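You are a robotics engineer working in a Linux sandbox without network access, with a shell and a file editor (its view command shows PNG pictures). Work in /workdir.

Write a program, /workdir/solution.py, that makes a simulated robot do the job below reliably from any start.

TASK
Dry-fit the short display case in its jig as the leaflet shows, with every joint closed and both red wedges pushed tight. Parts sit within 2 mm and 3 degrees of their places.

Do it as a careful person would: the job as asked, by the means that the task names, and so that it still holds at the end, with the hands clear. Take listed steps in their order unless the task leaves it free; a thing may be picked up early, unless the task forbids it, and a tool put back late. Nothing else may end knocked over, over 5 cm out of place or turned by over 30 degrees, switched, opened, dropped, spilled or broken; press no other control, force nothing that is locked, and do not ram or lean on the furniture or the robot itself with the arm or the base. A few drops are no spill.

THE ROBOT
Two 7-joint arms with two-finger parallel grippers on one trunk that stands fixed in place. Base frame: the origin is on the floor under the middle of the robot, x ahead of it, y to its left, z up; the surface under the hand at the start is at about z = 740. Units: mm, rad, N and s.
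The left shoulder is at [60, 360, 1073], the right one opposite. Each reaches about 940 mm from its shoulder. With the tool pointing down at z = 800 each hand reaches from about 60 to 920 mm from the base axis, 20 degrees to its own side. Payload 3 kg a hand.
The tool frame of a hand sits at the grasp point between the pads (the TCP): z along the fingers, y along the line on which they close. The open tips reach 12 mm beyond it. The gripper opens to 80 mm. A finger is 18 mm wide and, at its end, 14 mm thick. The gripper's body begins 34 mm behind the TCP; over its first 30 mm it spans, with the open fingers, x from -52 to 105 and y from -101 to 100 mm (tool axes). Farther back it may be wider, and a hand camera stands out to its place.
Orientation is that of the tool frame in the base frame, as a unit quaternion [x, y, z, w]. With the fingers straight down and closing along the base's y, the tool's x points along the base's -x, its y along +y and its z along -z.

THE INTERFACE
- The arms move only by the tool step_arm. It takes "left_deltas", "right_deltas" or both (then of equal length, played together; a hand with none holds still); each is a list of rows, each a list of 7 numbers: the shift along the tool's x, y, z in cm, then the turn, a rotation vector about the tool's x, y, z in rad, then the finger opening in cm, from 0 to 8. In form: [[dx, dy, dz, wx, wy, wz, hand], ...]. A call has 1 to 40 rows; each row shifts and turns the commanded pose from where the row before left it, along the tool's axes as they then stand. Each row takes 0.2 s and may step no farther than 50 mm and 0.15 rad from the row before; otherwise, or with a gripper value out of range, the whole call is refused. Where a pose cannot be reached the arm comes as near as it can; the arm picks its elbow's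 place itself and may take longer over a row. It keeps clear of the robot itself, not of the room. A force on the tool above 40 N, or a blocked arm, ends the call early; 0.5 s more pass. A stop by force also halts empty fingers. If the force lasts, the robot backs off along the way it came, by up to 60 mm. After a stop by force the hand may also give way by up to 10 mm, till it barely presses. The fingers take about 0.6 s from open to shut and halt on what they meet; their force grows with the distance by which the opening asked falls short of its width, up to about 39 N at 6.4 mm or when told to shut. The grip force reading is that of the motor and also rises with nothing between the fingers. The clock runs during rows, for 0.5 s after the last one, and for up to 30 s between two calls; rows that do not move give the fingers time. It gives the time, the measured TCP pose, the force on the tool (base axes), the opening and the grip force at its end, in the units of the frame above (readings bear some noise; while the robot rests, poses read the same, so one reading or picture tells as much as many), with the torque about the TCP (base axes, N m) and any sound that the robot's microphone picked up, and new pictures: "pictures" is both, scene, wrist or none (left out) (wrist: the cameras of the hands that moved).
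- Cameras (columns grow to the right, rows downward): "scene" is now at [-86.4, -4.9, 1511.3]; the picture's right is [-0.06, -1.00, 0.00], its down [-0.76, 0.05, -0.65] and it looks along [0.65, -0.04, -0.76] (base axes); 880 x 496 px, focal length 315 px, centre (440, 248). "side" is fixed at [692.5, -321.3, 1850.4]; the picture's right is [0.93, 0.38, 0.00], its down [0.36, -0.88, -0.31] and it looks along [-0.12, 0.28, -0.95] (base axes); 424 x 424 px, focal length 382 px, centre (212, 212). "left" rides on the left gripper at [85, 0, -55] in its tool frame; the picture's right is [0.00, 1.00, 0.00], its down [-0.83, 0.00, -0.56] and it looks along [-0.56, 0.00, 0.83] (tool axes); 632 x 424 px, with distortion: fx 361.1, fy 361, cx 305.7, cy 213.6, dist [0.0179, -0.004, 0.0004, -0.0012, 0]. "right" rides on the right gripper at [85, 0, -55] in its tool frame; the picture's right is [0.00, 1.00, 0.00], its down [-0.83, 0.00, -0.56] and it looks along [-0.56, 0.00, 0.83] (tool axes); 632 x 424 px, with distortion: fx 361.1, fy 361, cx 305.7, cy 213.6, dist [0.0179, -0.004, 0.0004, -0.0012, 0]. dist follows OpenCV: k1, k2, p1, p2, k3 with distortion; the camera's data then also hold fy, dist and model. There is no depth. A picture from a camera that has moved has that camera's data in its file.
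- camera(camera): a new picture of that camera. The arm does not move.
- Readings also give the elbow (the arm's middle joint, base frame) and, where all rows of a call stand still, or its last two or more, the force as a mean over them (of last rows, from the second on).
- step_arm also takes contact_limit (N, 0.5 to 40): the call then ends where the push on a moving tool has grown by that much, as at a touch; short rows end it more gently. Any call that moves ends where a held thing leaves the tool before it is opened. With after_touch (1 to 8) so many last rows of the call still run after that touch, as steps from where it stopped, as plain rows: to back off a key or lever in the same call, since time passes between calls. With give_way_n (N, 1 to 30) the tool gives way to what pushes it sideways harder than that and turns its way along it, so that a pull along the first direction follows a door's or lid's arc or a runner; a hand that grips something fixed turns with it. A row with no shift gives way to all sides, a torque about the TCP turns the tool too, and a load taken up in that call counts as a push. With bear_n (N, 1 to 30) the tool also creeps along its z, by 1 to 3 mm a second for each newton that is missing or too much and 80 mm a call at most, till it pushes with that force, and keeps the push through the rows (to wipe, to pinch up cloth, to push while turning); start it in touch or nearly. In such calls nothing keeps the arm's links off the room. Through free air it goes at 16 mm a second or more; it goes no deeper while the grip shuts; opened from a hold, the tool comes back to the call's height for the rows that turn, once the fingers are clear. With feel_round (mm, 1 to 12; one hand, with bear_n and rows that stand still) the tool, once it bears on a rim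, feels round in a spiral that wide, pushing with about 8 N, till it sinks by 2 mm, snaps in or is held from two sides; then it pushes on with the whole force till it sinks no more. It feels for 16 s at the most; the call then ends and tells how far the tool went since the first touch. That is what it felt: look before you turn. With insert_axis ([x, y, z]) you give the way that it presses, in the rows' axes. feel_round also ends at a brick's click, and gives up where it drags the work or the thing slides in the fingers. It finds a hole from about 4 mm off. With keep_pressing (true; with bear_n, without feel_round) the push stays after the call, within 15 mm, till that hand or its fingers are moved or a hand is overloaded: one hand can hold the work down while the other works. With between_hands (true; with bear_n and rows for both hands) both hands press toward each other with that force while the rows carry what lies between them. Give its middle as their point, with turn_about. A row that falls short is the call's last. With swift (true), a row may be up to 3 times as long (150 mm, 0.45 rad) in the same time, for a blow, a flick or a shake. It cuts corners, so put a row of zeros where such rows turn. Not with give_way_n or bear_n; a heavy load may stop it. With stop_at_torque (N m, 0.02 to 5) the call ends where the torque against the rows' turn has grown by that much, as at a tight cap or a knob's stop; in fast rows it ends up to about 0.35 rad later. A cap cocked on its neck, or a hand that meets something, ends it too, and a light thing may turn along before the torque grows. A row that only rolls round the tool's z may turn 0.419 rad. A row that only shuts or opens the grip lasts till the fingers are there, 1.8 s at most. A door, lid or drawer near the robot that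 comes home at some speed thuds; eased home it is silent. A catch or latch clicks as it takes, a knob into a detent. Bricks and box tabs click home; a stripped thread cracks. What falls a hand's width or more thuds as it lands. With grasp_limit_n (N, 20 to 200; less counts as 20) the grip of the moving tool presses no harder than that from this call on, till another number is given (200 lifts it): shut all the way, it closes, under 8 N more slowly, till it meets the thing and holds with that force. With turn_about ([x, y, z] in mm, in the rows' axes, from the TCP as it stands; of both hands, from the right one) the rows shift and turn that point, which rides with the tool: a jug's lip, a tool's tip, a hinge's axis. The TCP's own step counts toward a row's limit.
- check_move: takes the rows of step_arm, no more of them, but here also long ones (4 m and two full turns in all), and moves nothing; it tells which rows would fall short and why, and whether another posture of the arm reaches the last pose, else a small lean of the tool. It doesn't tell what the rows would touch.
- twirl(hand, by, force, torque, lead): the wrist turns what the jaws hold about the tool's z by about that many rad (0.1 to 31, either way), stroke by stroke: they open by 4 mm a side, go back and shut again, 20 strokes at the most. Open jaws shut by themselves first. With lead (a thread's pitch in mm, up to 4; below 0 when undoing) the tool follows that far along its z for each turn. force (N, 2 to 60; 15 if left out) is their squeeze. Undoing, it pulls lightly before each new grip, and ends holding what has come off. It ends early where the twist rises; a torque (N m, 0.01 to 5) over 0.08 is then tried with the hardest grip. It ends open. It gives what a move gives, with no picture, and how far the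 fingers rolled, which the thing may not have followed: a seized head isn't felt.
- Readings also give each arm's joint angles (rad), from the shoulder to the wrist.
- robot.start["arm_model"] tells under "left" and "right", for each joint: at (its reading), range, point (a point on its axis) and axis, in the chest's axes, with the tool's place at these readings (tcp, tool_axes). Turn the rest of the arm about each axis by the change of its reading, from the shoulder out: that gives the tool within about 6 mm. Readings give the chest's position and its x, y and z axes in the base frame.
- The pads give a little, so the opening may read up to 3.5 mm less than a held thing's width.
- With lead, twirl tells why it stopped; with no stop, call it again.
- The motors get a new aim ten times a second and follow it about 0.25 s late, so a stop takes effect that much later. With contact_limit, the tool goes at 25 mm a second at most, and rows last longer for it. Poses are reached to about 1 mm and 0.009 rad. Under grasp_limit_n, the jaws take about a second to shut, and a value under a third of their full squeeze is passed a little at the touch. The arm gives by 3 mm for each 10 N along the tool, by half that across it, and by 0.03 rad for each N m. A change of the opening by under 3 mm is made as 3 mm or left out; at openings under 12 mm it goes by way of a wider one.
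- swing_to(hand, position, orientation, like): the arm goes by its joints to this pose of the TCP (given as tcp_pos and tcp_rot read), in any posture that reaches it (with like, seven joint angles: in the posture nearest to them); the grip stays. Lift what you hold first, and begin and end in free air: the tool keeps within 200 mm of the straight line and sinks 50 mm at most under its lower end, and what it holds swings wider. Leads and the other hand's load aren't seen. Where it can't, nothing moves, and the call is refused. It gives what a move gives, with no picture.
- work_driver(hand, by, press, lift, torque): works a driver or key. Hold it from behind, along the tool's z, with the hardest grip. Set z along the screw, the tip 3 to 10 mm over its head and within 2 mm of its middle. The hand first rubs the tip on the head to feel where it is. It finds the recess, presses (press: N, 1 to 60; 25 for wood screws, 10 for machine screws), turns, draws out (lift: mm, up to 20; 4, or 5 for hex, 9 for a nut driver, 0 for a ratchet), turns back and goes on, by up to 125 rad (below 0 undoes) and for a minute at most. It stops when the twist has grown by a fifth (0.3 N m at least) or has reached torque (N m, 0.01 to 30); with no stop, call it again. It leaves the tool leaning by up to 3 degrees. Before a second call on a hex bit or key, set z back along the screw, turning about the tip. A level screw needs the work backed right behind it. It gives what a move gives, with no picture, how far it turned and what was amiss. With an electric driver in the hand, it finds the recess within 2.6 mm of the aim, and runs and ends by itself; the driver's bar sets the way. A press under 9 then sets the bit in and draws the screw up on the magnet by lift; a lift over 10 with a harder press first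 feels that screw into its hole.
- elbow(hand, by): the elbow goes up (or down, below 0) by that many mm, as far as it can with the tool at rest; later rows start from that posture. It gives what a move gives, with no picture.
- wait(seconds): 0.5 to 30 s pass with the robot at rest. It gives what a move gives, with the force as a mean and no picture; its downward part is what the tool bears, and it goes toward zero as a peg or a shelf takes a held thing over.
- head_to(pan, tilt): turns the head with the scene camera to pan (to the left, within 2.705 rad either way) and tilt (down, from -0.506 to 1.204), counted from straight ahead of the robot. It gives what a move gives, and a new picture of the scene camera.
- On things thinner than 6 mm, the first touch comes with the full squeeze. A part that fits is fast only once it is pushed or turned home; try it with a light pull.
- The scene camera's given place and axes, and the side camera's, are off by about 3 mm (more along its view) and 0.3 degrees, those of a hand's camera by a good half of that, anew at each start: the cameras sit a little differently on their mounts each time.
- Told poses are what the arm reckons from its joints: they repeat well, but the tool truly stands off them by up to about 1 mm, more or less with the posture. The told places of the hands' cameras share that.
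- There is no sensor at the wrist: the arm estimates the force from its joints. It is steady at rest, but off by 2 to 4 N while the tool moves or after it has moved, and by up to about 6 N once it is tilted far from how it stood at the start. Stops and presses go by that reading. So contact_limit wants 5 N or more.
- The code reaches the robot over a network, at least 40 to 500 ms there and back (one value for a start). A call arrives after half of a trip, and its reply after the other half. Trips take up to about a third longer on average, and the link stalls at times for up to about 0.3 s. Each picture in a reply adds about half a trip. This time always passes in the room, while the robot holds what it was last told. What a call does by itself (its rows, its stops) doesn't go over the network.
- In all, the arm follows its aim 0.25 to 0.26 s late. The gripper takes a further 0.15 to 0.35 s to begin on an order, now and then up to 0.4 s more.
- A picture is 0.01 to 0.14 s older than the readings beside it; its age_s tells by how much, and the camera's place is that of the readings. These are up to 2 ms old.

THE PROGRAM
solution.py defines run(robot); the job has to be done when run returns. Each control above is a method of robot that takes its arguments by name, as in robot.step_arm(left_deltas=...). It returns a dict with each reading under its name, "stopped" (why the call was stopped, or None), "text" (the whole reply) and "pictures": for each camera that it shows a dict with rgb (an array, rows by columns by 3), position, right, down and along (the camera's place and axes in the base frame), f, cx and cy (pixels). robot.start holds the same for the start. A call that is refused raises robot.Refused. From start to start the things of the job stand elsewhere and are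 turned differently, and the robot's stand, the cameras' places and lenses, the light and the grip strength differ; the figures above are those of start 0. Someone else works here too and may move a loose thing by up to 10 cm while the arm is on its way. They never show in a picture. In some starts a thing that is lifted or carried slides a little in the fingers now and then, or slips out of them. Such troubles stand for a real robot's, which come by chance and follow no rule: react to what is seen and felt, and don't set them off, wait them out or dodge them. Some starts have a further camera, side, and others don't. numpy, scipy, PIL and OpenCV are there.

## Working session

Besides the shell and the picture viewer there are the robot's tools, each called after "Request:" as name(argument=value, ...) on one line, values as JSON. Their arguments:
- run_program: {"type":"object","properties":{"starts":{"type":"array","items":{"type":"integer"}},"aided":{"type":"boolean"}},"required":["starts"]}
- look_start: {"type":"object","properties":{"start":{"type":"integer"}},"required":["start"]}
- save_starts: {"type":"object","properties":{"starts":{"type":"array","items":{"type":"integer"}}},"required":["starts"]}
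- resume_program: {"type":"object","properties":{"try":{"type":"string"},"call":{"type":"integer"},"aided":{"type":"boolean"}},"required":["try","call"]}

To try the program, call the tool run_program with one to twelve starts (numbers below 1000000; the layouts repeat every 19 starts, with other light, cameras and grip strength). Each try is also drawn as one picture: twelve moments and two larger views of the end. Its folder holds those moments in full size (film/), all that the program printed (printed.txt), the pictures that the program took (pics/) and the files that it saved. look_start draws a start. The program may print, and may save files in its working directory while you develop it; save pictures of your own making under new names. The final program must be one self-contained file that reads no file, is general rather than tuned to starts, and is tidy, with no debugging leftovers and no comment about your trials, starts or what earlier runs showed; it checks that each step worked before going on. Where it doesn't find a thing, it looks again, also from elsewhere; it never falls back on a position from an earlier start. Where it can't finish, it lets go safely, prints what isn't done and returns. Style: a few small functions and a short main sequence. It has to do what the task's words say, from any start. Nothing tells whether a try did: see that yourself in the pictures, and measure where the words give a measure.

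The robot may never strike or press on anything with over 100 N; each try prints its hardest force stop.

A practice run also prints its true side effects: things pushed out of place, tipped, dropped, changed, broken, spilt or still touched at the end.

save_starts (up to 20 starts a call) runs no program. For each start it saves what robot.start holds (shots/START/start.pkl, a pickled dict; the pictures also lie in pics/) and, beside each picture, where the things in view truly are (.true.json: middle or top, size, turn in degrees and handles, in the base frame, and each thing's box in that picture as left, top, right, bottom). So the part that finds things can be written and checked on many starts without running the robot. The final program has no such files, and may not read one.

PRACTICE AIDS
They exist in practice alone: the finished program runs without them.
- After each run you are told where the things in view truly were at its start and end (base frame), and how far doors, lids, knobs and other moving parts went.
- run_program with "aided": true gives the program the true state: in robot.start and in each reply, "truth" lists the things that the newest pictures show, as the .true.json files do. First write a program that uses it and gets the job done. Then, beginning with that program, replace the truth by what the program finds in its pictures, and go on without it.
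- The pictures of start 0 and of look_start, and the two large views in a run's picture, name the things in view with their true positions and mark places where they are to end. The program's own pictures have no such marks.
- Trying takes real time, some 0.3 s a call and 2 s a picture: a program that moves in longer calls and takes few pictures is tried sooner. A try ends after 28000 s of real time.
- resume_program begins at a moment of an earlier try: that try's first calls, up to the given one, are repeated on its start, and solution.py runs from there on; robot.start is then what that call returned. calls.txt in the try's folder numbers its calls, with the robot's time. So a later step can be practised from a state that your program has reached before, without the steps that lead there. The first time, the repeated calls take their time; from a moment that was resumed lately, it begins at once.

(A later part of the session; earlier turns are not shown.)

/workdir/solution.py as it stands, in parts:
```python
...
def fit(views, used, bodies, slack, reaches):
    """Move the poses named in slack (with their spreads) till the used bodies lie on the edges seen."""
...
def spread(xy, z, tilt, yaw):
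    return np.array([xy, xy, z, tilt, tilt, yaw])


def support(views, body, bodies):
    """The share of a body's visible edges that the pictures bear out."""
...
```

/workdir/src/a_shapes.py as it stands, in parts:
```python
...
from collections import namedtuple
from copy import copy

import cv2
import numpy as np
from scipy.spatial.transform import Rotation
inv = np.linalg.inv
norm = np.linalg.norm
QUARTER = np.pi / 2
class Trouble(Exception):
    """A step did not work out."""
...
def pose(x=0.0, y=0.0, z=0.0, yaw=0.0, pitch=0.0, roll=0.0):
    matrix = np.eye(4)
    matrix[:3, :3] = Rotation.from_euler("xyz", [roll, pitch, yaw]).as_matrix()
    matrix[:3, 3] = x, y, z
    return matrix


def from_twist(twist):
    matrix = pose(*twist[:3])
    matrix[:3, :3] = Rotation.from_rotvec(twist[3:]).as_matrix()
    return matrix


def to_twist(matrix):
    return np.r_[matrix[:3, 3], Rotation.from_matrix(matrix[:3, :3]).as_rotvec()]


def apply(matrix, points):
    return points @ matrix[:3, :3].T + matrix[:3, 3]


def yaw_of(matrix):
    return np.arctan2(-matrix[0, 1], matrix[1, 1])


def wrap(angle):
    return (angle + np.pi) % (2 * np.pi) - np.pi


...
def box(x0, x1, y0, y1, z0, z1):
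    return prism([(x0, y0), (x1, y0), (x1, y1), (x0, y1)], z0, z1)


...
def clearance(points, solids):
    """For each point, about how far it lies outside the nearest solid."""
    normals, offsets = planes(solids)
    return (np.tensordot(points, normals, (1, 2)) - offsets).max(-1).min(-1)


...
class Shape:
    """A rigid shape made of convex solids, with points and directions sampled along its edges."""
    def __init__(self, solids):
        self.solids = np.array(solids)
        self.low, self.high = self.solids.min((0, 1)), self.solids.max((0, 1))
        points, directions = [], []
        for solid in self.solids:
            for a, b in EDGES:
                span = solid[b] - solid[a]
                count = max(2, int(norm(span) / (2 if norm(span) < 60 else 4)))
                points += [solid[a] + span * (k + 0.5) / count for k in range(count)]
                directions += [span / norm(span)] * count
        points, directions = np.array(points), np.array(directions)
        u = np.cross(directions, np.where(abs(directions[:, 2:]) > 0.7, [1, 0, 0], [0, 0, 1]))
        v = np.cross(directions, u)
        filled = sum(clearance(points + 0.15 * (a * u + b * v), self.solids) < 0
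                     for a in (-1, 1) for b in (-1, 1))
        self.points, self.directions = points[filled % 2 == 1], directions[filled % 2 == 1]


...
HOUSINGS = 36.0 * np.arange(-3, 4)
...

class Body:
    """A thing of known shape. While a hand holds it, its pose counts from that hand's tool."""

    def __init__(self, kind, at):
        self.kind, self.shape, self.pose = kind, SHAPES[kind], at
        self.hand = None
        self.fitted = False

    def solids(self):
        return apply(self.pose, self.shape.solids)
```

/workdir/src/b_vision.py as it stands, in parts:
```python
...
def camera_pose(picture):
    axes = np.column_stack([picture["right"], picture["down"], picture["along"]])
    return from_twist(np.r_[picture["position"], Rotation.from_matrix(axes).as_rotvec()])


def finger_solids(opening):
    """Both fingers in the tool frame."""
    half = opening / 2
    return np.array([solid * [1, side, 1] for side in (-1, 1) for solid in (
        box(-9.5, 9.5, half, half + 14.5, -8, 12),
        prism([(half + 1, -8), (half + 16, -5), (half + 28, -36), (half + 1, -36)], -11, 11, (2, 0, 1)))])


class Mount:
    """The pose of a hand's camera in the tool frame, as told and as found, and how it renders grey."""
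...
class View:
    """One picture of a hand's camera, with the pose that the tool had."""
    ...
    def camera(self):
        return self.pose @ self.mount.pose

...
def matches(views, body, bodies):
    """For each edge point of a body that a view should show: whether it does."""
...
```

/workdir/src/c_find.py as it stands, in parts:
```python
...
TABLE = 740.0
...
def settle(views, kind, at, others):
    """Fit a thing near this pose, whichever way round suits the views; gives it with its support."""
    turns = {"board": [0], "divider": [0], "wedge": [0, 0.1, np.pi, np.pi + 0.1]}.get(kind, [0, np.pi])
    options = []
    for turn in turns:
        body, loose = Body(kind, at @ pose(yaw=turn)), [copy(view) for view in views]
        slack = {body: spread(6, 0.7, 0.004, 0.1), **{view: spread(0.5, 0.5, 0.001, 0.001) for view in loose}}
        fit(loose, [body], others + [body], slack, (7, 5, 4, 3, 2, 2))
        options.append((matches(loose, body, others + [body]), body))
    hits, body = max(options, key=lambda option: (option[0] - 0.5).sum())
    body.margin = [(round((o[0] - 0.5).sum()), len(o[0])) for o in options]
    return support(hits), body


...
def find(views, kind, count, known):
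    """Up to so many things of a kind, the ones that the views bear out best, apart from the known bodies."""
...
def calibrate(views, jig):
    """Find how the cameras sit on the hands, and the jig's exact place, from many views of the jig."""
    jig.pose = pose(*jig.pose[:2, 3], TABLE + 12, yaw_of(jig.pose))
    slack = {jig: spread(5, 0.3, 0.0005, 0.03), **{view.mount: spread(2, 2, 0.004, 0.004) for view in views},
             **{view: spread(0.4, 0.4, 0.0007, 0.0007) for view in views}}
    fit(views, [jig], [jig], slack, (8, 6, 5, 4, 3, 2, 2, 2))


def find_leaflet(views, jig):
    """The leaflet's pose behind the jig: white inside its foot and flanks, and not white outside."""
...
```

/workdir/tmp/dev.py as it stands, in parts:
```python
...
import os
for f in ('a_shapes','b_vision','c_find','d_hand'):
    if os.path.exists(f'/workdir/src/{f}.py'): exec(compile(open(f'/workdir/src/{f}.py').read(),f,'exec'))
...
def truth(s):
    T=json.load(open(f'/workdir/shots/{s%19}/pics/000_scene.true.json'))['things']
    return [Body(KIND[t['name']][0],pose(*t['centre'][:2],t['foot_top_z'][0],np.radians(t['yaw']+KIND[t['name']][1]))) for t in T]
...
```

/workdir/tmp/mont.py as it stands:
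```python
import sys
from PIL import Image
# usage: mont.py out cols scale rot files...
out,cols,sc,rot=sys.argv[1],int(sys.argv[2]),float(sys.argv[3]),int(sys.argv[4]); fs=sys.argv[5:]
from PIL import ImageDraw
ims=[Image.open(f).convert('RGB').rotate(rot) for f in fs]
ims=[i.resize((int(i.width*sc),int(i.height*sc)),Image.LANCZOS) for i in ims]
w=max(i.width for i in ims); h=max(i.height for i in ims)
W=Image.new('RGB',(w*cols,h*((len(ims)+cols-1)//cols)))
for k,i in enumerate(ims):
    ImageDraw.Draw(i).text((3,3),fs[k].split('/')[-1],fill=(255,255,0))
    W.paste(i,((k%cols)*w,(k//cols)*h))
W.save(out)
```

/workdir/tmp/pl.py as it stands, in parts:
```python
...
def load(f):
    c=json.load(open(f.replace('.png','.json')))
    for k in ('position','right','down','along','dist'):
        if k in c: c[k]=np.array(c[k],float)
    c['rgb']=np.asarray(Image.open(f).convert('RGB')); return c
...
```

```bash
cd /workdir; python - <<'E'
s=open('src/c_find.py').read()
s=s.replace('''    turns = {"board": [0], "divider": [0], "wedge": [0, 0.1, np.pi, np.pi + 0.1]}.get(kind, [0, np.pi])
    options = []
    for turn in turns:
        body, loose = Body(kind, at @ pose(yaw=turn)), [copy(view) for view in views]
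''','''    shifts = (-4, 0, 4) if kind == "side" else (0,)
    turns = {"wedge": (0, 0.1, np.pi, np.pi + 0.1)}.get(kind, (0,) if kind in REVERSIBLE else (0, np.pi))
    options = []
    for shift, turn in product(shifts, turns):
        body, loose = Body(kind, at @ pose(shift, yaw=turn)), [copy(view) for view in views]
''')
open('src/c_find.py','w').write(s)
s=open('src/a_shapes.py').read()
s=s.replace("from copy import copy\n","from copy import copy\nfrom functools import lru_cache\nfrom itertools import product\n")
s=s.replace('''}


class Body''','''}
REVERSIBLE = ("board", "divider")


class Body''').replace("(2 if norm(span) < 60 else 4)","(2.5 if norm(span) < 30 else 4)")
open('src/a_shapes.py','w').write(s)
E
cat > src/d_hand.py <<'E'

# ---------------------------------------------------------------- the hands

DOWN = np.diag([-1.0, 1.0, -1.0, 1.0])
TIP = 12.5


def tool_pose(x, y, z, yaw=0.0, pitch=0.0):
    """Fingers down; with yaw 0 the camera is on the robot's side, and pitch makes it look steeper."""
    return pose(x, y, z, yaw, pitch) @ DOWN


def raised(at, height):
    return pose(z=height) @ at


@lru_cache(None)
def gripper(opening):
    """The gripper's body and fingers in the tool frame."""
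    return Shape([box(-52, 105, -101, 101, -110, -34), *finger_solids(opening)])


class Hand:
    def __init__(self, robot, name):
        self.robot, self.name = robot, name
        self.side = 1 if name == "left" else -1
        self.shoulder = np.add(robot.start["chest position"], robot.start["arm_model"][name]["point"][0])
        self.drift = np.eye(4)
        self.opening = 80.0
        self.read(robot.start)
        self.aim = self.told.copy()
        self.mount = Mount(inv(self.told) @ camera_pose(robot.start["pictures"][name]))

    def read(self, reply):
        turn = Rotation.from_quat(reply[self.name + "_tcp_rot"]).as_rotvec()
        self.told = from_twist(np.r_[reply[self.name + "_tcp_pos"], turn])
        self.width = reply[self.name + "_gripper_width"]
        self.force = np.array(reply[self.name + "_wrist_force"])
        self.reply = reply

    def where(self):
        """The tool's pose, with the drift between the arm's reckoning and the jig taken out."""
        return inv(self.drift) @ self.told

    def bearing(self, at):
        return np.arctan2(*(at[:3, 3] - self.shoulder)[1::-1])

    def roll(self, at):
        """How far the wrist's last joint is from the middle of its range with the tool at this pose."""
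        return wrap(yaw_of(at) - self.bearing(at) + self.side * np.pi / 4)

    def spare(self, at):
        """How much farther the arm could stretch with the tool at this pose."""
        flange = at[:3, 3] - 207 * at[:3, 2] - self.shoulder
        along = flange @ at[:3, 2]
        return 719 - np.hypot(norm(flange - along * at[:3, 2]) - 88, along)

    def drawn_in(self, at):
        """This pose, or one nearer to the shoulder if it is hard to reach."""
        while self.spare(at) < 12:
            at = pose(*(self.shoulder - at[:3, 3])[:2] * 0.01) @ at
        return at

    def rows(self, start, goal, step):
        """Rows from pose to pose, with the wrist rolling the way that its range allows."""
        turn = self.roll(goal) + self.bearing(goal) - self.roll(start) - self.bearing(start)
        tilt = to_twist(inv(pose(yaw=turn) @ start) @ goal)[3:]
        shift = goal[:3, 3] - start[:3, 3]
        count = int(np.ceil(max(norm(shift) / step, (abs(turn) + norm(tilt)) / min(0.14, step / 50), 1)))
        path = []
        for share in np.linspace(0, 1, count + 1):
            at = pose(yaw=share * turn) @ start @ from_twist(np.r_[0, 0, 0, share * tilt])
            at[:3, 3] = start[:3, 3] + share * shift
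            path.append(at)
        twists = [to_twist(inv(a) @ b) * [0.1, 0.1, 0.1, 1, 1, 1] for a, b in zip(path, path[1:])]
        return [[*map(float, twist), self.opening / 10] for twist in twists]

    def move(self, *goals, step=35.0, rest=0, **options):
        """Go through these poses; tells whether the arm got there without a stop."""
        goals = [self.drift @ goal for goal in goals] or [self.aim]
        rows = [row for a, b in zip([self.aim] + goals, goals) for row in self.rows(a, b, step)]
        rows += [[0.0] * 6 + [self.opening / 10]] * rest
        for first in range(0, len(rows), 40):
            self.read(self.robot.step_arm(**{self.name + "_deltas": rows[first:first + 40]}, **options))
            if self.reply["stopped"] or "out of reach" in self.reply["text"]:
                self.aim = self.told.copy()
                return False
        self.aim = goals[-1]
        return True

    def go(self, *goals, **options):
        """A move through free air."""
        if not self.move(*goals, **options):
            raise Trouble(f"the {self.name} arm stopped on its way: {self.reply['stopped'] or 'out of reach'}")

    def grip(self, opening):
        self.opening = float(opening)
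        self.move(rest=2)

    def look(self):
        reply = self.robot.camera(camera=self.name)
        return View(reply["pictures"][self.name], self.mount, self.width)
E
cat > src/e_plan.py <<'E'

# ---------------------------------------------------------------- choosing a grasp

# width across the pads; room left beside each pad; the pads' line in the part's frame; and the choices
# of height, of place along the part, of pitch in the pads and of tipping the part as they close.
Grip = namedtuple("Grip", "width room line heights offsets pitches tips")
LEANS = np.radians([0, -10, 10, -20, 20])
TIPS = np.radians([0, -6, 6, -12, 12, -17, 17, -22, 22])
GRIPS = {
    "side": Grip(16, 8, pose(), (43, 50), (0, -36, 36, -72, 72), LEANS, TIPS),
    "end": Grip(16, 8, pose(), (43, 50), (0, -30, 30), LEANS, TIPS),
    "board": Grip(47.6, 6, pose(), (14,), (-60, 60), (0,), (0,)),
    "wedge": Grip(37, 8, pose(y=2.8, yaw=-0.07), (23,), (0,), np.radians([0, -10, 10, -20, 20, -32, 32]), TIPS),
    "divider": Grip(5.8, 4.2, pose(), (34,), (0, -20, 20, -40, 40), LEANS, (0,)),
}
Grasp = namedtuple("Grasp", "hand part hold pick opening goals cost")


@lru_cache(None)
def holds(kind):
    """The ways to hold a part: the tool's pose in its frame when held and when picking, opening and cost."""
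    grip, found = GRIPS[kind], []
    for height, offset, pitch, tip, turn in product(*grip[3:], (0, np.pi)):
        hold = grip.line @ tool_pose(offset, 0, height, turn, pitch)
        pick = grip.line @ pose(z=abs(tip) * grip.width / 2, roll=tip) @ inv(grip.line) @ hold
        opening = round(grip.width + 2 * grip.room + 2 * abs(tip) * height)
        cost = height - grip.heights[0] + 0.4 * abs(offset) + 100 * abs(pitch) + 120 * abs(tip)
        found.append((hold, pick, opening, cost))
    return found


def gap(shape, at, bodies):
    """The least distance between a shape at this pose and the bodies."""
    points, least = apply(at, shape.points[::2]), 50.0
    for body in bodies:
        if norm(body.pose[:2, 3] - at[:2, 3]) < 400:
            least = min(least, clearance(points, body.solids()).min(),
                        clearance(apply(inv(at) @ body.pose, body.shape.points[::3]), shape.solids).min())
    return least


def strain(hand, at, spare):
    """A cost for working near the arm's limits, and an endless one beyond them."""
    left, roll = hand.spare(at) - spare, np.degrees(abs(hand.roll(at)))
    return np.inf if left < 0 or roll > 155 else max(30 - left, 0) + max(roll - 100, 0) / 3


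def fits(grasp, bodies):
    """Whether the gripper has room to pick the part and to bring it through its goals."""
    others = [body for body in bodies if body is not grasp.part]
    shape, picking = gripper(grasp.opening), grasp.part.pose @ grasp.pick
    letting_go = gripper(round(GRIPS[grasp.part.kind].width + 8))
    return (clearance(apply(inv(grasp.hold), grasp.part.shape.points), shape.solids[:1]).min() > 2
            and apply(picking, shape.points)[:, 2].min() > TABLE + 4 and gap(shape, picking, others) > 2.5
            and all(gap(letting_go, goal @ grasp.hold, others) > 0.5 for goal in grasp.goals))


def plan(hands, parts, goals, bodies, dearest=np.inf):
    """The cheapest grasp that brings one of the parts through these poses, if there is any."""
    options = []
    for hand, part in product(hands, parts):
        for turn in (0, np.pi) if part.kind in REVERSIBLE else (0,):
            turned = [goal @ pose(yaw=turn) for goal in goals]
            for hold, pick, opening, cost in holds(part.kind):
                if cost < dearest:
                    cost += strain(hand, part.pose @ pick, 6)
                if cost < dearest:
                    cost += max(strain(hand, goal @ hold, 14) for goal in turned)
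                    cost += 3 * abs(wrap(yaw_of(turned[-1] @ hold))) + 0.01 * norm((part.pose - goals[0])[:2, 3])
                if cost < dearest:
                    options.append(Grasp(hand, part, hold, pick, opening, turned, cost))
    return next((grasp for grasp in sorted(options, key=lambda grasp: grasp.cost) if fits(grasp, bodies)), None)
E
sed -i "s/for f in ('a_shapes','b_vision','c_find','d_hand')/for f in ('a_shapes','b_vision','c_find','d_hand','e_plan')/" tmp/dev.py
cat > tmp/t4.py <<'E'
exec(open('/workdir/tmp/dev.py').read())
class R: pass
for s in map(int,sys.argv[1:]):
    r=R(); r.start=pickle.load(open(f'/workdir/shots/{s}/start.pkl','rb')); hands=[Hand(r,'left'),Hand(r,'right')]
    W=[Body(k,p) for k,p in pickle.load(open(f'tmp/world{s}.pkl','rb'))]; J=W[0].pose
    T=truth(s)
    for b in W:
        if b.kind=='side': b.pose=min(T,key=lambda o:norm(o.pose[:2,3]-b.pose[:2,3])).pose
    Q=QUARTER
    steps=[('side',[pose(70.5,-.5,0,-Q),pose(72.5,-.5,0,-Q)]),('end',[pose(-20,152.4),pose(.5,152.4)])]+[('board',[pose(-31 if k==0 else -22,120-48*k-1.5,6)]) for k in range(6)]+[('end',[pose(-20,-153.5,0,2*Q),pose(0,-153.5,0,2*Q)]),('side',[pose(-92,0,0,Q),pose(-72,0,0,Q)]),('wedge',[pose(-121,12,0,-Q)]),('wedge',[pose(-121,-172,0,-Q)])]+[('divider',[pose(0,y,11.5)]) for y in HOUSINGS[::-1]]
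    out=[]; t=time.time(); nw=0
    for kind,goals in steps:
        goals=[J@g for g in goals]; parts=[b for b in W if b.kind==kind and not b.fitted]
        g=plan(hands,parts,goals,W)
        if g is None: out.append(f'{kind} NONE'); p=parts[0]
        else:
            p=g.part; h=inv(GRIPS[kind].line)@g.hold; tip=np.degrees(norm(to_twist(inv(g.hold)@g.pick)[3:]))
            out.append(f'{kind[0]}{g.hand.name[0].upper()}{g.cost:.0f}'+(f'(x{h[0,3]:.0f} z{h[2,3]:.0f} p{np.degrees(np.arcsin(h[0,2])):.0f} t{tip:.0f})' if kind!='board' and (abs(h[0,3])>1 or abs(h[0,2])>.01 or tip>1) else ''))
        p.pose=goals[-1]; p.fitted=True
        if kind=='board': p.pose=J@pose(1,(inv(J)@p.pose)[1,3]+1.5,6)
        if kind=='wedge': p.pose=J@pose(-100.9,(115,-85)[nw],0,-Q); nw+=1
    print(s,' '.join(out),round(time.time()-t))
E
export OMP_NUM_THREADS=1 OPENBLAS_NUM_THREADS=1; (python tmp/t4.py 1 2 3 5 6 7 > tmp/o1.txt 2>&1 &  python tmp/t4.py 9 12 14 15 16 17 > tmp/o2.txt 2>&1; wait); cat tmp/o1.txt tmp/o2.txt
```

```text
1 sL6 eL1 board NONE bL27 bL27 bL28 bL29 bL30 eL1 sR21 wedge NONE wedge NONE dL4 dL4 dR4 dR4 dR4 dR4 dR3 3
2 sL18(x0 z43 p0 t6) eL1 board NONE bL27 bL28 bL29 bL30 bL30 eR1 sL100(x36 z50 p10 t12) wedge NONE wR9 dL4 dR4 dR4 dR4 dR4 dR4 dR4 2
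3 sL51(x36 z43 p0 t6) eL4 board NONE bL27 bL28 bL28 bL29 bL30 eL4 sL7 wedge NONE wedge NONE dL4 dL4 dL4 dR4 dR4 dR4 dR4 2
5 sL5 eL1 board NONE bL27 bL27 bL28 bL29 bL30 eR3 sL15 wedge NONE wedge NONE dR4 dR4 dR4 dR4 dR4 dR4 dR4 2
6 sL6 eL4 board NONE bL27 bL27 bL28 bL29 bL38 eL17 side NONE wedge NONE wedge NONE dR4 dR4 dR4 dR4 dR4 dR4 dR4 3
7 sL5 eL1 board NONE bL27 bL28 bL29 bL29 bL31 eR13 side NONE wedge NONE wR9 dL4 dL4 dL4 dL3 dL3 dL3 dR3 8
9 sR33(x36 z43 p0 t6) eL4 board NONE bL27 bL28 bL29 bL30 bL30 eL58(x0 z43 p0 t17) sR43(x0 z43 p0 t6) wedge NONE wR8 dR4 dR4 dR4 dR4 dR4 dR4 dR4 3
12 sL26 eL1 board NONE bL27 bL28 bL28 bL29 bL30 eR29(x0 z43 p0 t12) sL44(x0 z50 p0 t6) wedge NONE wR39(x-0 z23 p0 t6) dL11(x-20 z34 p0 t0) dL19(x-40 z34 p0 t0) dR11(x-20 z34 p0 t0) dR3 dR3 dR3 dR3 2
14 sL5 eL2 board NONE bL27 bL28 bL29 bL30 bL30 eR4 sL40(x-36 z43 p0 t0) wedge NONE wR33(x-0 z23 p0 t6) dR5 dR4 dR4 dR4 dR4 dR4 dR4 2
15 sL7 eL1 board NONE bL27 bL27 bL28 bL29 bL30 eL1 sR35(x0 z43 p0 t6) wedge NONE wR9 dL4 dL4 dR4 dR4 dR4 dR4 dR4 2
16 sL5 eL1 board NONE bL26 bL27 bL28 bL29 bL30 eL1 sL33(x0 z43 p0 t12) wedge NONE wL11 dL4 dL4 dL4 dL4 dL4 dR4 dR4 3
17 sR34(x72 z43 p0 t0) eL12 board NONE bL27 bL28 bL29 bL29 bL30 eR1 side NONE wedge NONE wR20 dR4 dR4 dR4 dR4 dR4 dR4 dR4 4
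```

```bash
cd /workdir; cat > src/f_bench.py <<'E'

# ---------------------------------------------------------------- the bench

CARRY = 865.0


class Bench:
    """The two hands and all that is known of the things on the table."""

    def __init__(self, robot):
        self.hands = [Hand(robot, "left"), Hand(robot, "right")]
        self.busy = list(self.hands)
        self.jig = self.leaflet = None
        self.parts = []
        self.racks = []

    def bodies(self):
        return [self.jig, self.leaflet] + self.parts

    def loose(self, kind):
        return [part for part in self.parts if part.kind == kind and not part.fitted]

    def fitted(self, kind=None):
        return [part for part in self.parts if part.fitted and kind in (None, part.kind)]

    def at(self, *place, **turn):
        """A pose given in the jig's frame."""
        return self.jig.pose @ pose(*place, **turn)

    def in_jig(self, part):
        return inv(self.jig.pose) @ part.pose

    def travel(self, hand, goal):
        """Bring the tool to a pose over the tops of the things, with the other hand out of the way."""
        for other in self.busy:
            if other is not hand:
                other.go(*self.way(other, tool_pose(380, other.side * 520, 1080)), step=48)
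        self.busy = [hand]
        hand.go(*self.way(hand, goal), rest=1)

    def way(self, hand, goal):
        start = inv(hand.drift) @ hand.aim
        high = [hand.drawn_in(raised(at, max(CARRY - at[2, 3], 0))) for at in (start, goal)]
        if self.leaflet is None or norm(to_twist(inv(start) @ goal) * [1, 1, 0, 300, 300, 300]) < 60:
            return [*high, goal]
        limit = self.leaflet.pose[0, 3] - 150
        back = [pose(min(limit + max(at[2, 3] - CARRY, 0) / 2 - at[0, 3], 0)) @ at for at in high]
        return [high[0], *back, high[1], goal]

    def photograph(self, hand, poses):
        views = []
        hand.drift = np.eye(4)
        for at in poses:
            self.travel(hand, hand.drawn_in(at))
            views.append(hand.look())
        return views

    def scan(self, height):
        """Pictures of the whole table."""
        views = []
        for hand, lanes in zip(self.hands, ((100, 350, 600), (20, -190, -420))):
            hand.opening = 80.0
            taken = self.photograph(hand, [tool_pose(480, y, height, 0, 0.35) for y in lanes[::-1]]
                                    + [tool_pose(680, y, height, 0, 0.1) for y in lanes])
            hand.mount.grey = np.median(np.concatenate([view.image[view.free][::7] for view in taken]), 0)
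            views += taken
        return views

    def find_jig(self, views):
        """Find the jig and the leaflet, and set the cameras right on the jig; gives the views taken for it."""
        found = find(views, "jig", 1, [])
        if not found:
            raise Trouble("the jig was not found")
        self.jig, close = found[0], []
        self.leaflet = find_leaflet(views, self.jig)
        for hand in self.hands[::-1]:
            close += self.photograph(hand, [self.jig.pose @ tool_pose(*place) for place in (
                (-10, 0, 210, -hand.side * QUARTER, 0.35), (-70, 0, 150, 0, 0), (-10, 0, 210, 0, 0.55))])
        calibrate(views + close, self.jig)
        return close

    def survey(self, height=1060):
        """Find all the parts that are not fitted yet."""
        views = self.scan(height)
        if self.jig is None:
            views += self.find_jig(views)
        self.parts = self.fitted()
        for kind in GRIPS:
            missing = LOOKS[kind].count - len(self.fitted(kind))
            self.parts += find(views, kind, missing, self.bodies()) if missing else []
        self.racks += [copy(part) for part in self.loose("board") + self.loose("divider")]

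    def anchor(self, hand, held=None):
        """Look at the jig to take out the arm's drift, and at a held part to see how it sits."""
        view = hand.look()
        slack = {view: spread(0.6, 0.5, 0.0008, 0.0008)}
        if held:
            slack[held] = np.array([4, 0.7, 2, 0.008, 0.03, 0.05])
        fit([view], [self.jig] + self.fitted() + [held] * bool(held), self.bodies(), slack, (6, 4, 3, 2, 2))
        hand.drift = view.told @ inv(view.pose)
        log("anchor", tw(inv(view.told) @ view.pose), held and (show(held.pose), support(matches([view], held, self.bodies()))))

    def inspect(self, hand, parts):
        """Measure where these fitted parts are now."""
        hand.opening = 80.0
        y = np.mean([self.in_jig(part)[1, 3] for part in parts]).clip(-100, 100)
        views = self.photograph(hand, [self.jig.pose @ tool_pose(10, y + shift, 200, 0, 0.45) for shift in (-55, 55)])
        slack = {**{part: spread(3, 1, 0.01, 0.02) for part in parts},
                 **{view: spread(0.5, 0.5, 0.0008, 0.0008) for view in views}}
        fit(views, [self.jig] + self.fitted(), self.bodies(), slack, (7, 5, 4, 3, 2, 2))
        for part in parts:
            log("inspect", part.kind, show(self.in_jig(part)), round(support(matches(views, part, self.bodies())), 2))


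def pick(bench, grasp):
    """Look at the part once more, grip it and lift it; tells whether it is in the hand."""
    hand, part = grasp.hand, grasp.part
    hand.opening = 80.0
    views = bench.photograph(hand, [raised(part.pose @ grasp.pick, 105)])
    score, seen = settle(views, part.kind, part.pose, [body for body in bench.bodies() if body is not part])
    log("pick", hand.name, part.kind, show(seen.pose), round(score, 2), seen.margin, "moved", tw(inv(part.pose) @ seen.pose), "cost", round(grasp.cost))
    if score < 0.6 or norm(to_twist(inv(part.pose) @ seen.pose) * [1, 1, 1, 50, 50, 50]) > 8:
        return False
    at = seen.pose @ grasp.pick
    hand.grip(grasp.opening)
    hand.go(raised(at, 60))
    if hand.move(at, step=5, rest=1, contact_limit=8):
        hand.grip(0)
        log("  gripped", hand.width, hand.force, tw(inv(at) @ hand.told))
        if abs(hand.width + 1 - GRIPS[part.kind].width) < 3:
            part.hand, part.pose = hand, inv(grasp.hold)
            hand.go(raised(at, 25), step=8)
            return True
        hand.grip(grasp.opening)
    log("  pick failed", hand.reply["text"][:200])
    hand.go(raised(at, 60))
    return False


def take(bench, kind, goals):
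    """Pick up a loose part of this kind so that it can be brought through these poses."""
    for _ in range(5):
        grasp = plan(bench.hands, bench.loose(kind), goals, bench.bodies())
        if grasp is None:
            raise Trouble("no grasp")
        if pick(bench, grasp):
            return grasp
        bench.survey()
    raise Trouble(f"no {kind} could be picked up")


def tool_for(part, at):
    """Where the tool has to be for a held part to be at this pose."""
    return at @ inv(part.pose)


def held_at(part):
    return part.hand.where() @ part.pose


def bring(bench, part, at, height):
    """Carry a held part to just over a pose, and measure how it sits in the hand."""
    hand = part.hand
    bench.travel(hand, tool_for(part, raised(at, max(height, 66))))
    bench.anchor(hand, part)
    if height < 66:
        hand.move(tool_for(part, raised(at, height)), step=5, rest=1, contact_limit=8)


def set_down(part, at):
    """Lower a held part till it stands; gives the pose in which it bears lightly on what is under it."""
    hand = part.hand
    ok = hand.move(tool_for(part, raised(at, 3)), step=5, contact_limit=8)
    ok = ok and hand.move(tool_for(part, raised(at, -2.2)), step=1.5, rest=2, contact_limit=15)
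    log("  set down", ok, tw(inv(at) @ held_at(part)), hand.force)


def slide(part, at):
    hand = part.hand
    ok = hand.move(tool_for(part, at), step=2, rest=2, contact_limit=15)
    log("  slide", ok, tw(inv(at) @ held_at(part)), hand.force)


def let_go(part):
    hand = part.hand
    part.pose, part.hand, part.fitted = held_at(part), None, True
    hand.go(hand.where(), step=2)
    hand.grip(GRIPS[part.kind].width + 8)
    hand.go(raised(hand.where(), 35), step=10)
E
cat > src/g_steps.py <<'E'

# ---------------------------------------------------------------- the leaflet's steps

def far_side(bench):
    goals = [bench.at(70, -0.6, 0, -QUARTER), bench.at(73.6, -0.6, -1, -QUARTER)]
    grasp = take(bench, "side", goals)
    part = grasp.part
    bring(bench, part, goals[0], 35)
    set_down(part, goals[0])
    slide(part, goals[1])
    let_go(part)
    bench.inspect(grasp.hand, [part])


def left_end(bench):
    goals = [bench.at(-21, 151.3), bench.at(-21, 152.8, -1), bench.at(1.5, 152.8, -1)]
    grasp = take(bench, "end", goals[:1])
    part = grasp.part
    bring(bench, part, goals[0], 35)
    set_down(part, goals[0])
    slide(part, goals[1])
    slide(part, goals[2])
    let_go(part)
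    bench.inspect(grasp.hand, bench.fitted())


def drag(bench, hand, part, spot, goal, top):
    """Press the fingertips on a part's top and move it along."""
    hand.grip(14)
    press = tool_pose(spot, 0, top + TIP)
    hand.go(raised(part.pose @ press, 12), rest=1)
    bench.anchor(hand)
    ok = hand.move(raised(part.pose @ press, -2.5), step=2, rest=2, contact_limit=15)
    log("  press", ok, tw(inv(part.pose @ press) @ hand.where()), hand.force)
    ok = hand.move(raised(goal @ press, -2.5), step=2, rest=2, contact_limit=15)
    log("  drag", ok, tw(inv(goal @ press) @ hand.where()), hand.force)
    hand.go(raised(goal @ press, 15), step=8)
    part.pose = goal


def board(bench):
    count = len(bench.fitted("board"))
    y = bench.in_jig(bench.fitted("side")[0])[1, 3] + 119.4 - 47.8 * count
    back = -34 if count == 0 else -23
    grasp = take(bench, "board", [bench.at(back, y - 1.5, 6)])
    part = grasp.part
    bring(bench, part, grasp.goals[0], 12)
    set_down(part, grasp.goals[0])
    slide(part, pose(y=1.5) @ raised(grasp.goals[0], -0.5))
    let_go(part)
    if part.pose[0, 0] < 0:
        part.pose = part.pose @ pose(yaw=np.pi)
    log("  released at", show(bench.in_jig(part)))
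    part.pose = bench.at(*bench.in_jig(part)[:2, 3], 6)
    drag(bench, grasp.hand, part, 0, bench.at(3, y, 6), 5.5)
    part.pose = bench.at(1, y, 6)
    bench.inspect(grasp.hand, bench.fitted())


STEPS = [Bench.survey, far_side, left_end] + [board] * 2
E
cat > src/x_dev.py <<'E'

import os, pickle, time
np.set_printoptions(precision=2, suppress=True, linewidth=170)
def show(p): return f'({p[0,3]:.2f},{p[1,3]:.2f},{p[2,3]:.2f} yaw {np.degrees(yaw_of(p)):.2f} tilt {np.degrees(p[2,0]):.2f},{np.degrees(p[2,1]):.2f})'
def tw(m): return '[' + ' '.join(f'{v:.2f}' for v in to_twist(m) * [1, 1, 1, 57.3, 57.3, 57.3]) + ']'
CALLS = [0]
def log(*a): print(f'c{CALLS[0]}', *a)

class Counting:
    def __init__(self, robot): self._r = robot; self.start = robot.start
    def __getattr__(self, name):
        def call(**k):
            CALLS[0] += 1
            return getattr(self._r, name)(**k)
        return call

def dump(bench, k):
    state = dict(calls=CALLS[0], step=k, jig=bench.jig.pose, leaflet=bench.leaflet.pose, busy=[h.name for h in bench.busy],
                 parts=[(p.kind, p.pose, p.fitted) for p in bench.parts], racks=[(p.kind, p.pose) for p in bench.racks],
                 hands=[dict(aim=h.aim, told=h.told, drift=h.drift, opening=h.opening, width=h.width, mt=h.mount.told, mp=h.mount.pose, grey=h.mount.grey) for h in bench.hands])
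    pickle.dump(state, open(f'state{k}.pkl', 'wb'))
    log(f'== state {k} saved')

def restore(robot, file):
    state = pickle.load(open(file, 'rb'))
    robot.start = pickle.load(open('/workdir/shots/0/start.pkl', 'rb'))
    bench = Bench(robot)
    bench.jig, bench.leaflet = Body('jig', state['jig']), Body('leaflet', state['leaflet'])
    for kind, at, fitted in state['parts']:
        bench.parts.append(Body(kind, at)); bench.parts[-1].fitted = fitted
    bench.racks = [Body(*r) for r in state['racks']]
    bench.busy = [h for h in bench.hands if h.name in state['busy']]
    for h, s in zip(bench.hands, state['hands']):
        h.aim, h.told, h.drift, h.opening, h.width = s['aim'], s['told'], s['drift'], s['opening'], s['width']
        h.mount.told, h.mount.pose, h.mount.grey = s['mt'], s['mp'], s['grey']
    CALLS[0] = state['calls']
    return bench, state['step']

def run(robot):
    robot = Counting(robot)
    bench, first = restore(robot, RESUME) if RESUME else (Bench(robot), 0)
    for k, step in list(enumerate(STEPS))[first:LAST]:
        t = time.time()
        log('==', k, step.__name__)
        try:
            step(bench)
        except Trouble as trouble:
            log('TROUBLE', trouble); return
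        log('took', round(time.time() - t), 's real, t =', max(h.reply['t'] for h in bench.hands))
        dump(bench, k + 1)
E
cat > mk.sh <<'E'
#!/bin/bash
# dev build: mk.sh [state file] [last step]
cd /workdir
cat src/[a-g]_*.py src/x_dev.py > solution.py
if [ -n "$1" ] && [ "$1" != - ]; then echo "RESUME = '/workdir/$1'" >> solution.py; python -c "import pickle;print('call',pickle.load(open('$1','rb'))['calls'])"; else echo "RESUME = None" >> solution.py; fi
echo "LAST = ${2:-None}" >> solution.py
python -m pyflakes solution.py 2>/dev/null; python -c "import solution"
E
chmod +x mk.sh; ./mk.sh
```

```text
(no output)
```

Request:
run_program(starts=[0])

```text
start 0: the program ran to its end; ended at 178 s after 82 calls; force stops 0; side effects: none; picture: runs/007_start0/film.png
truly, at the start (base frame, mm): grooved cherry side middle [683.0, 10.0, 766.0], turned -90.0 degrees; grooved cherry side middle [730.0, 99.0, 766.0], turned 91.0 degrees; cherry end piece middle [494.0, 235.0, 766.0], turned 88.0 degrees; red wedge middle [684.0, -254.0, 752.0], turned 79.0 degrees; cherry end piece middle [521.0, -242.0, 766.0], turned -95.0 degrees; red wedge middle [743.0, -370.0, 752.0], turned 157.0 degrees; walnut back board middle [552.0, 496.0, 759.0], turned -98.0 degrees; walnut back board middle [541.0, 419.0, 759.0], turned -98.0 degrees; walnut back board middle [530.0, 342.0, 759.0], turned -98.0 degrees; walnut back board middle [725.0, 472.0, 759.0], turned -98.0 degrees; walnut back board middle [714.0, 395.0, 759.0], turned -98.0 degrees; walnut back board middle [703.0, 317.0, 759.0], turned -98.0 degrees; short maple divider middle [520.0, -304.0, 769.0], turned -99.0 degrees; short maple divider middle [516.0, -334.0, 769.0],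 turned -99.0 degrees; short maple divider middle [511.0, -364.0, 769.0], turned -99.0 degrees; short maple divider middle [507.0, -393.0, 769.0], turned -99.0 degrees
truly, at the end (base frame, mm): grooved cherry side middle [611.0, 10.0, 778.0], turned -90.0 degrees; grooved cherry side middle [730.0, 99.0, 766.0], turned 91.0 degrees; cherry end piece middle [525.0, 162.0, 778.0], turned 90.0 degrees; red wedge middle [684.0, -254.0, 752.0], turned 79.0 degrees; cherry end piece middle [521.0, -242.0, 766.0], turned -95.0 degrees; red wedge middle [743.0, -370.0, 752.0], turned 157.0 degrees; walnut back board middle [552.0, 496.0, 759.0], turned -98.0 degrees; walnut back board middle [541.0, 419.0, 759.0], turned -98.0 degrees; walnut back board middle [530.0, 342.0, 759.0], turned -98.0 degrees; walnut back board middle [725.0, 472.0, 759.0], turned -98.0 degrees; walnut back board middle [714.0, 395.0, 759.0], turned -98.0 degrees; walnut back board middle [703.0, 317.0, 759.0], turned -98.0 degrees; short maple divider middle [520.0, -304.0, 769.0], turned -99.0 degrees; short maple divider middle [516.0, -334.0, 769.0], turned -99.0 degrees; short maple divider middle [511.0, -364.0, 769.0], turned -99.0 degrees; short maple divider middle [507.0, -393.0, 769.0], turned -99.0 degrees
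c0 == 0 survey
c39 took 74 s real, t = 75.8
c39 == state 1 saved
c39 == 1 far_side
c42 pick right side (683.11,10.74,740.25 yaw -90.08 tilt -0.03,0.27) 0.94 [(52, 243), (28, 243), (103, 234), (34, 234), (44, 215), (24, 225)] moved [0.18 0.05 0.22 0.01 -0.01 -0.09] cost 5
c46   gripped 15.7 [-1.2  1.   2.1] [-0.28 0.41 -0.45 0.13 -0.05 -0.08]
c49 anchor [0.38 0.18 -0.39 -0.00 0.02 -0.01] ('(-0.00,-0.36,42.38 yaw 179.83 tilt -0.01,0.13)', np.float64(0.05045871559633028))
c52   set down True [-0.86 0.67 1.49 -0.14 0.11 0.19] [-3.5 -2.2  8.9]
c53   slide True [-0.86 -0.73 2.69 -0.14 0.11 0.03] [-5.4 -1.2  7.3]
c60 inspect side (72.42,0.65,-0.10 yaw -89.97 tilt -0.01,0.13) 0.83
c60 took 34 s real, t = 139.4
c60 == state 2 saved
c60 == 2 left_end
c63 pick left end (493.20,235.85,739.96 yaw -1.65 tilt -0.01,0.22) 1.0 [(46, 91), (45, 90)] moved [-0.52 -0.09 0.30 -0.00 0.01 -0.03] cost 1
c67   gripped 15.7 [-2.  -2.1  2.2] [0.08 -0.79 0.26 0.22 -0.13 -0.16]
c70 anchor [0.39 0.23 -0.11 0.00 0.01 0.00] ('(0.56,0.31,43.03 yaw 0.07 tilt 0.09,0.13)', np.float64(0.5652173913043478))
c73   set down True [0.58 -0.85 -0.40 -0.04 -0.01 0.06] [-1.2  0.5  7.7]
c74   slide True [-0.32 -0.85 0.60 -0.04 -0.01 0.06] [ 0.8 -1.7  5.1]
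c75   slide False [-17.82 -0.44 0.70 -0.15 -0.01 -0.06] [ 0.9 -2.5  2.4]
c82 inspect side (71.57,0.24,-0.22 yaw -90.22 tilt -0.07,-0.07) 0.83
c82 inspect end (-15.12,152.26,-0.27 yaw -0.02 tilt -0.16,0.03) 0.88
c82 took 24 s real, t = 177.9
c82 == state 3 saved
c82 == 3 board
c82 TROUBLE no grasp
```

```bash
cd /workdir; ls runs/007_start0/pics | tail -22 | grep png | tr '\n' ' '; python tmp/mont.py tmp/a.png 2 1.2 180 runs/007_start0/pics/0{42,49,63,70,80,82}_*.png
```

```text
045_left.png 047_left.png 050_left.png 054_right.png 063_right.png 074_right.png 077_right.png 081_left.png 089_left.png 101_left.png 103_left.png Traceback (most recent call last):
  File "/workdir/tmp/mont.py", line 6, in <module>
    ims=[Image.open(f).convert('RGB').rotate(rot) for f in fs]
         ~~~~~~~~~~^^^
    fp = builtins.open(filename, "rb")
FileNotFoundError: [Errno 2] No such file or directory: 'runs/007_start0/pics/042_*.png'
```

View /workdir/tmp/a.png

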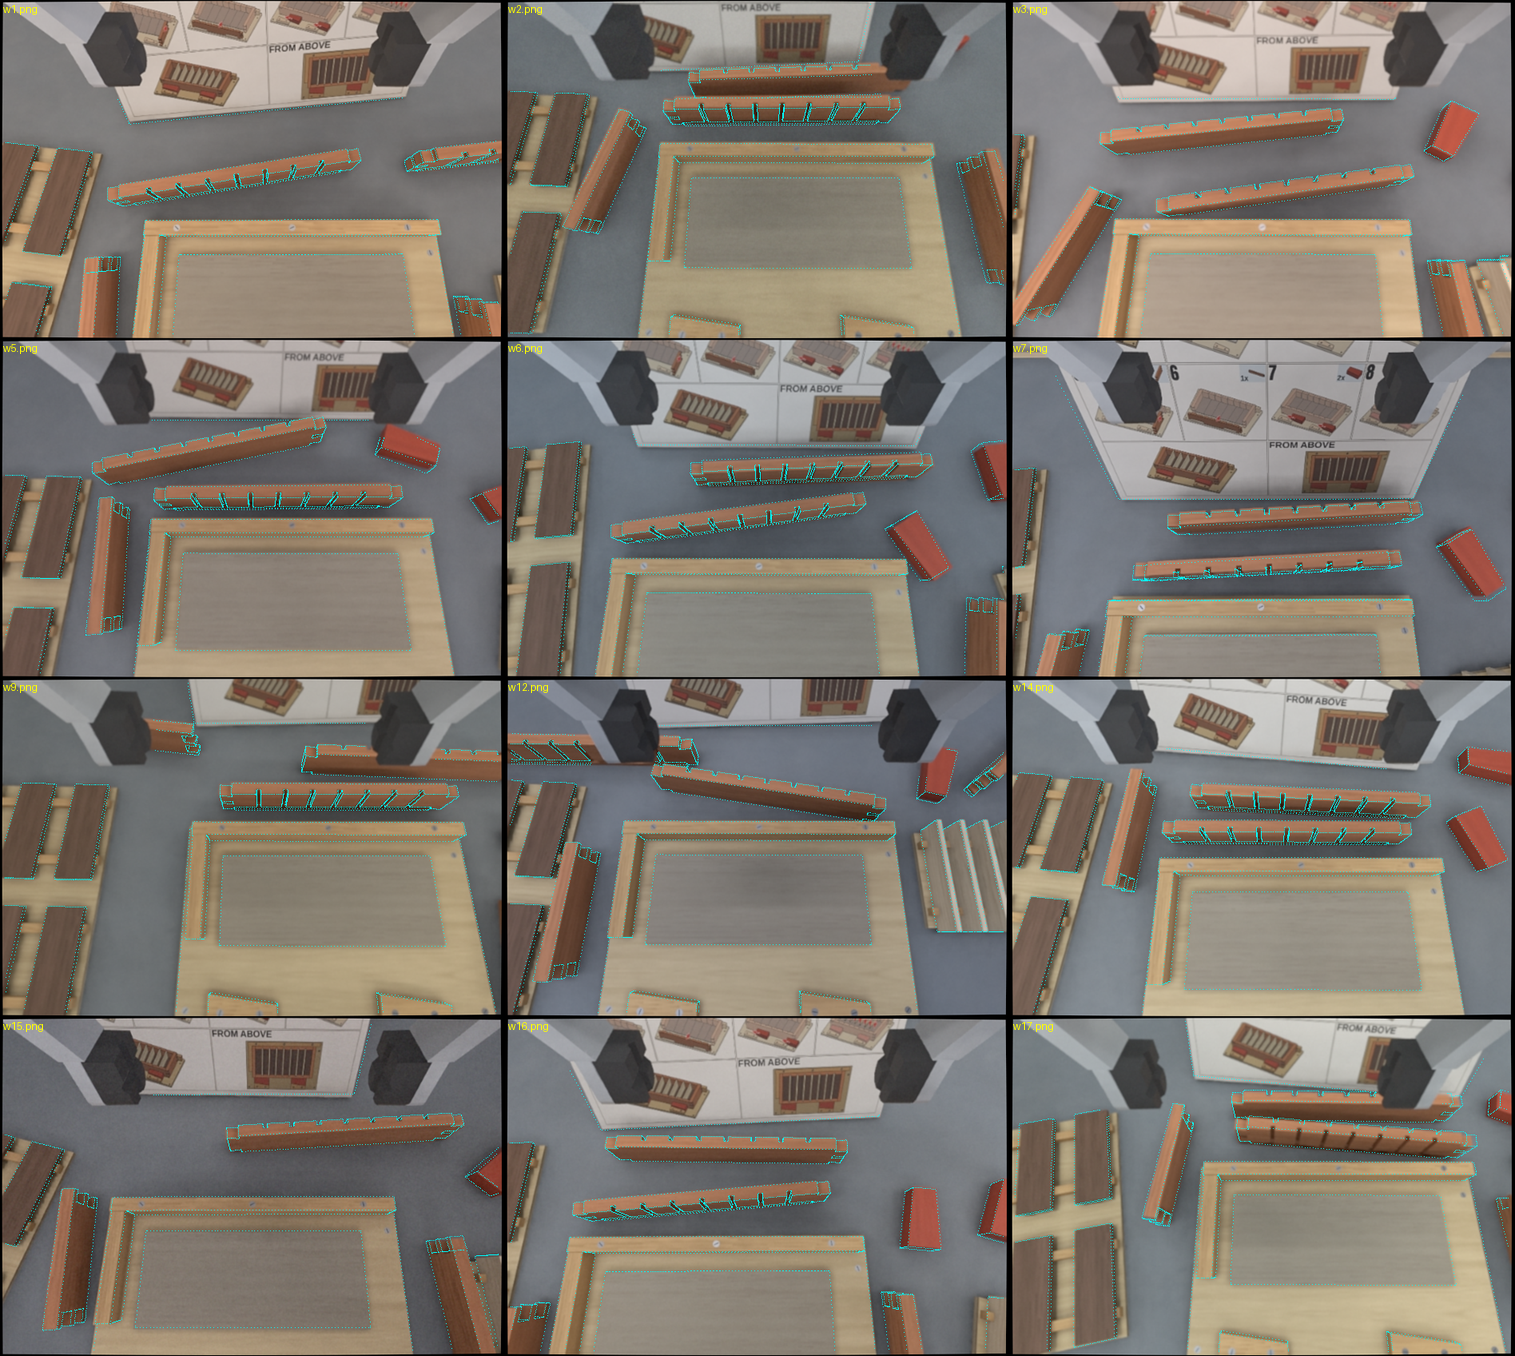

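```bash
cd /workdir; python tmp/mont.py tmp/a.png 2 1.0 180 runs/007_start0/pics/{054,063,081,089}_*.png
```

```text
(no output)
```

View /workdir/tmp/a.png

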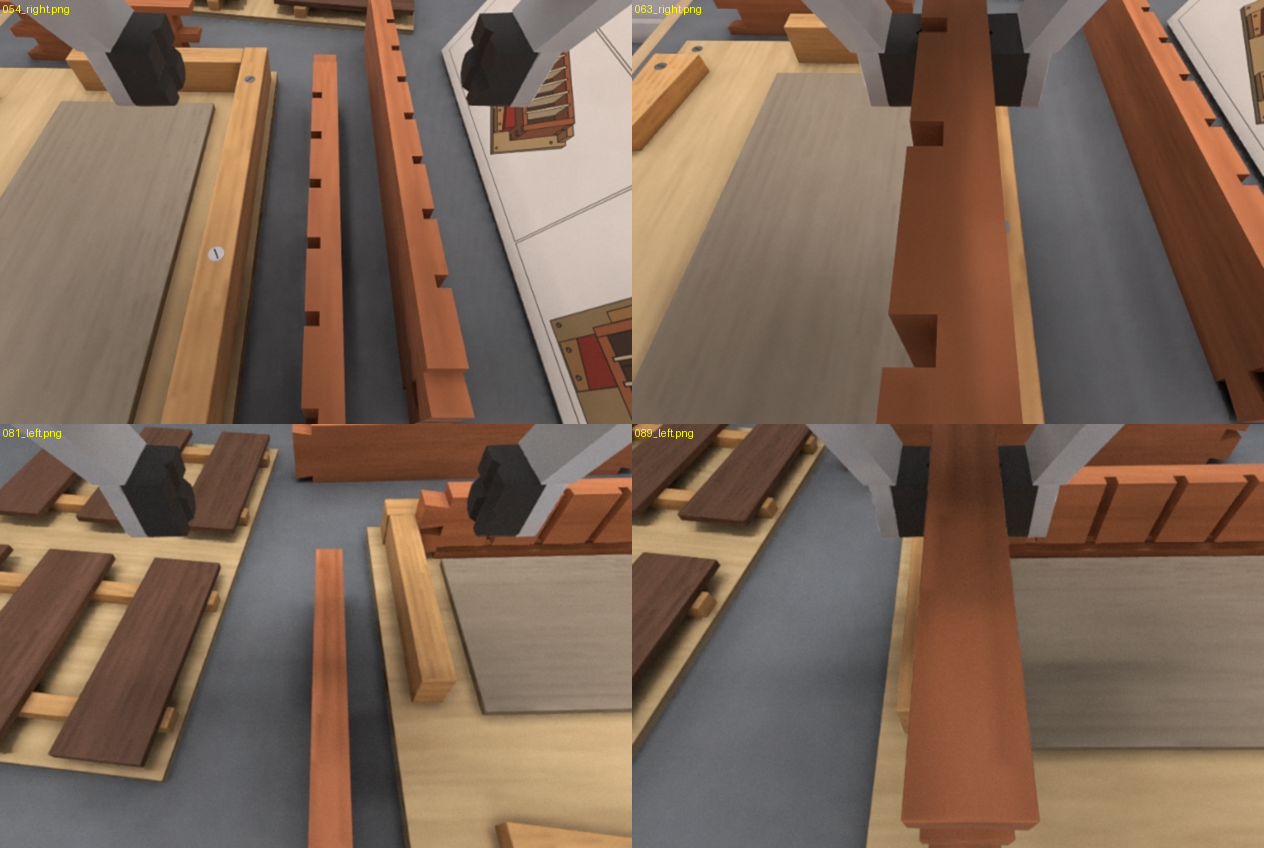

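```bash
cd /workdir; cat src/a_shapes.py src/b_vision.py src/d_hand.py > solution.py; cat >> solution.py <<'E'
def f(v): return '['+' '.join(f'{x:5.2f}' for x in v)+']'
def run(robot):
    L,R=Hand(robot,'left'),Hand(robot,'right')
    R.move(tool_pose(380,-520,1120))
    G=tool_pose(540,100,880)
    L.move(G)
    def err(G): return np.r_[L.told[:3,3]-G[:3,3], 1000*Rotation.from_matrix(L.told[:3,:3]@G[:3,:3].T).as_rotvec()]
    print('A back-off and re-approach with corrected aim')
    for d,step in (((3,3,3),10),((0,0,6),10),((3,3,3),1),((0,0,10),3)):
        c=np.zeros(3); print(d,step)
        for k in range(5):
            A=pose(*c)@G
            L.move(pose(*d)@A,A,step=step,rest=1); e=err(G); print('  ',f(e)); c-=e[:3]*.8
    print('B direct corrections')
    for t in range(2):
        G=pose(7,-9)@G; c=np.zeros(3)
        for k in range(6):
            L.move(pose(*c)@G,rest=1); e=err(G); print('  ',f(e),f(c)); c-=e[:3]*.7
        print()
    print('C shrinking dither')
    for t in range(4):
        G=pose(-7,9)@G
        L.move(*[pose(a*np.cos(2.2*i),a*np.sin(2.2*i),0,yaw=a*.006*(-1)**i)@G for i,a in enumerate((3,2.5,2,1.6,1.3,1,.8,.6,.4,.2,0))],step=20,rest=1); print('  ',f(err(G)))
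    print('D waiting')
    G=pose(20,20)@G; L.move(G); print('  ',f(err(G)))
    for k in range(3): L.move(rest=10); print('  ',f(err(G)))
    print('E slow slide in x, then z')
    for k in range(6): G=pose(4)@G; L.move(G,step=2); print('  ',f(err(G)))
    for k in range(6): G=pose(z=-4)@G; L.move(G,step=2); print('  ',f(err(G)))
E
```

```text
(no output)
```

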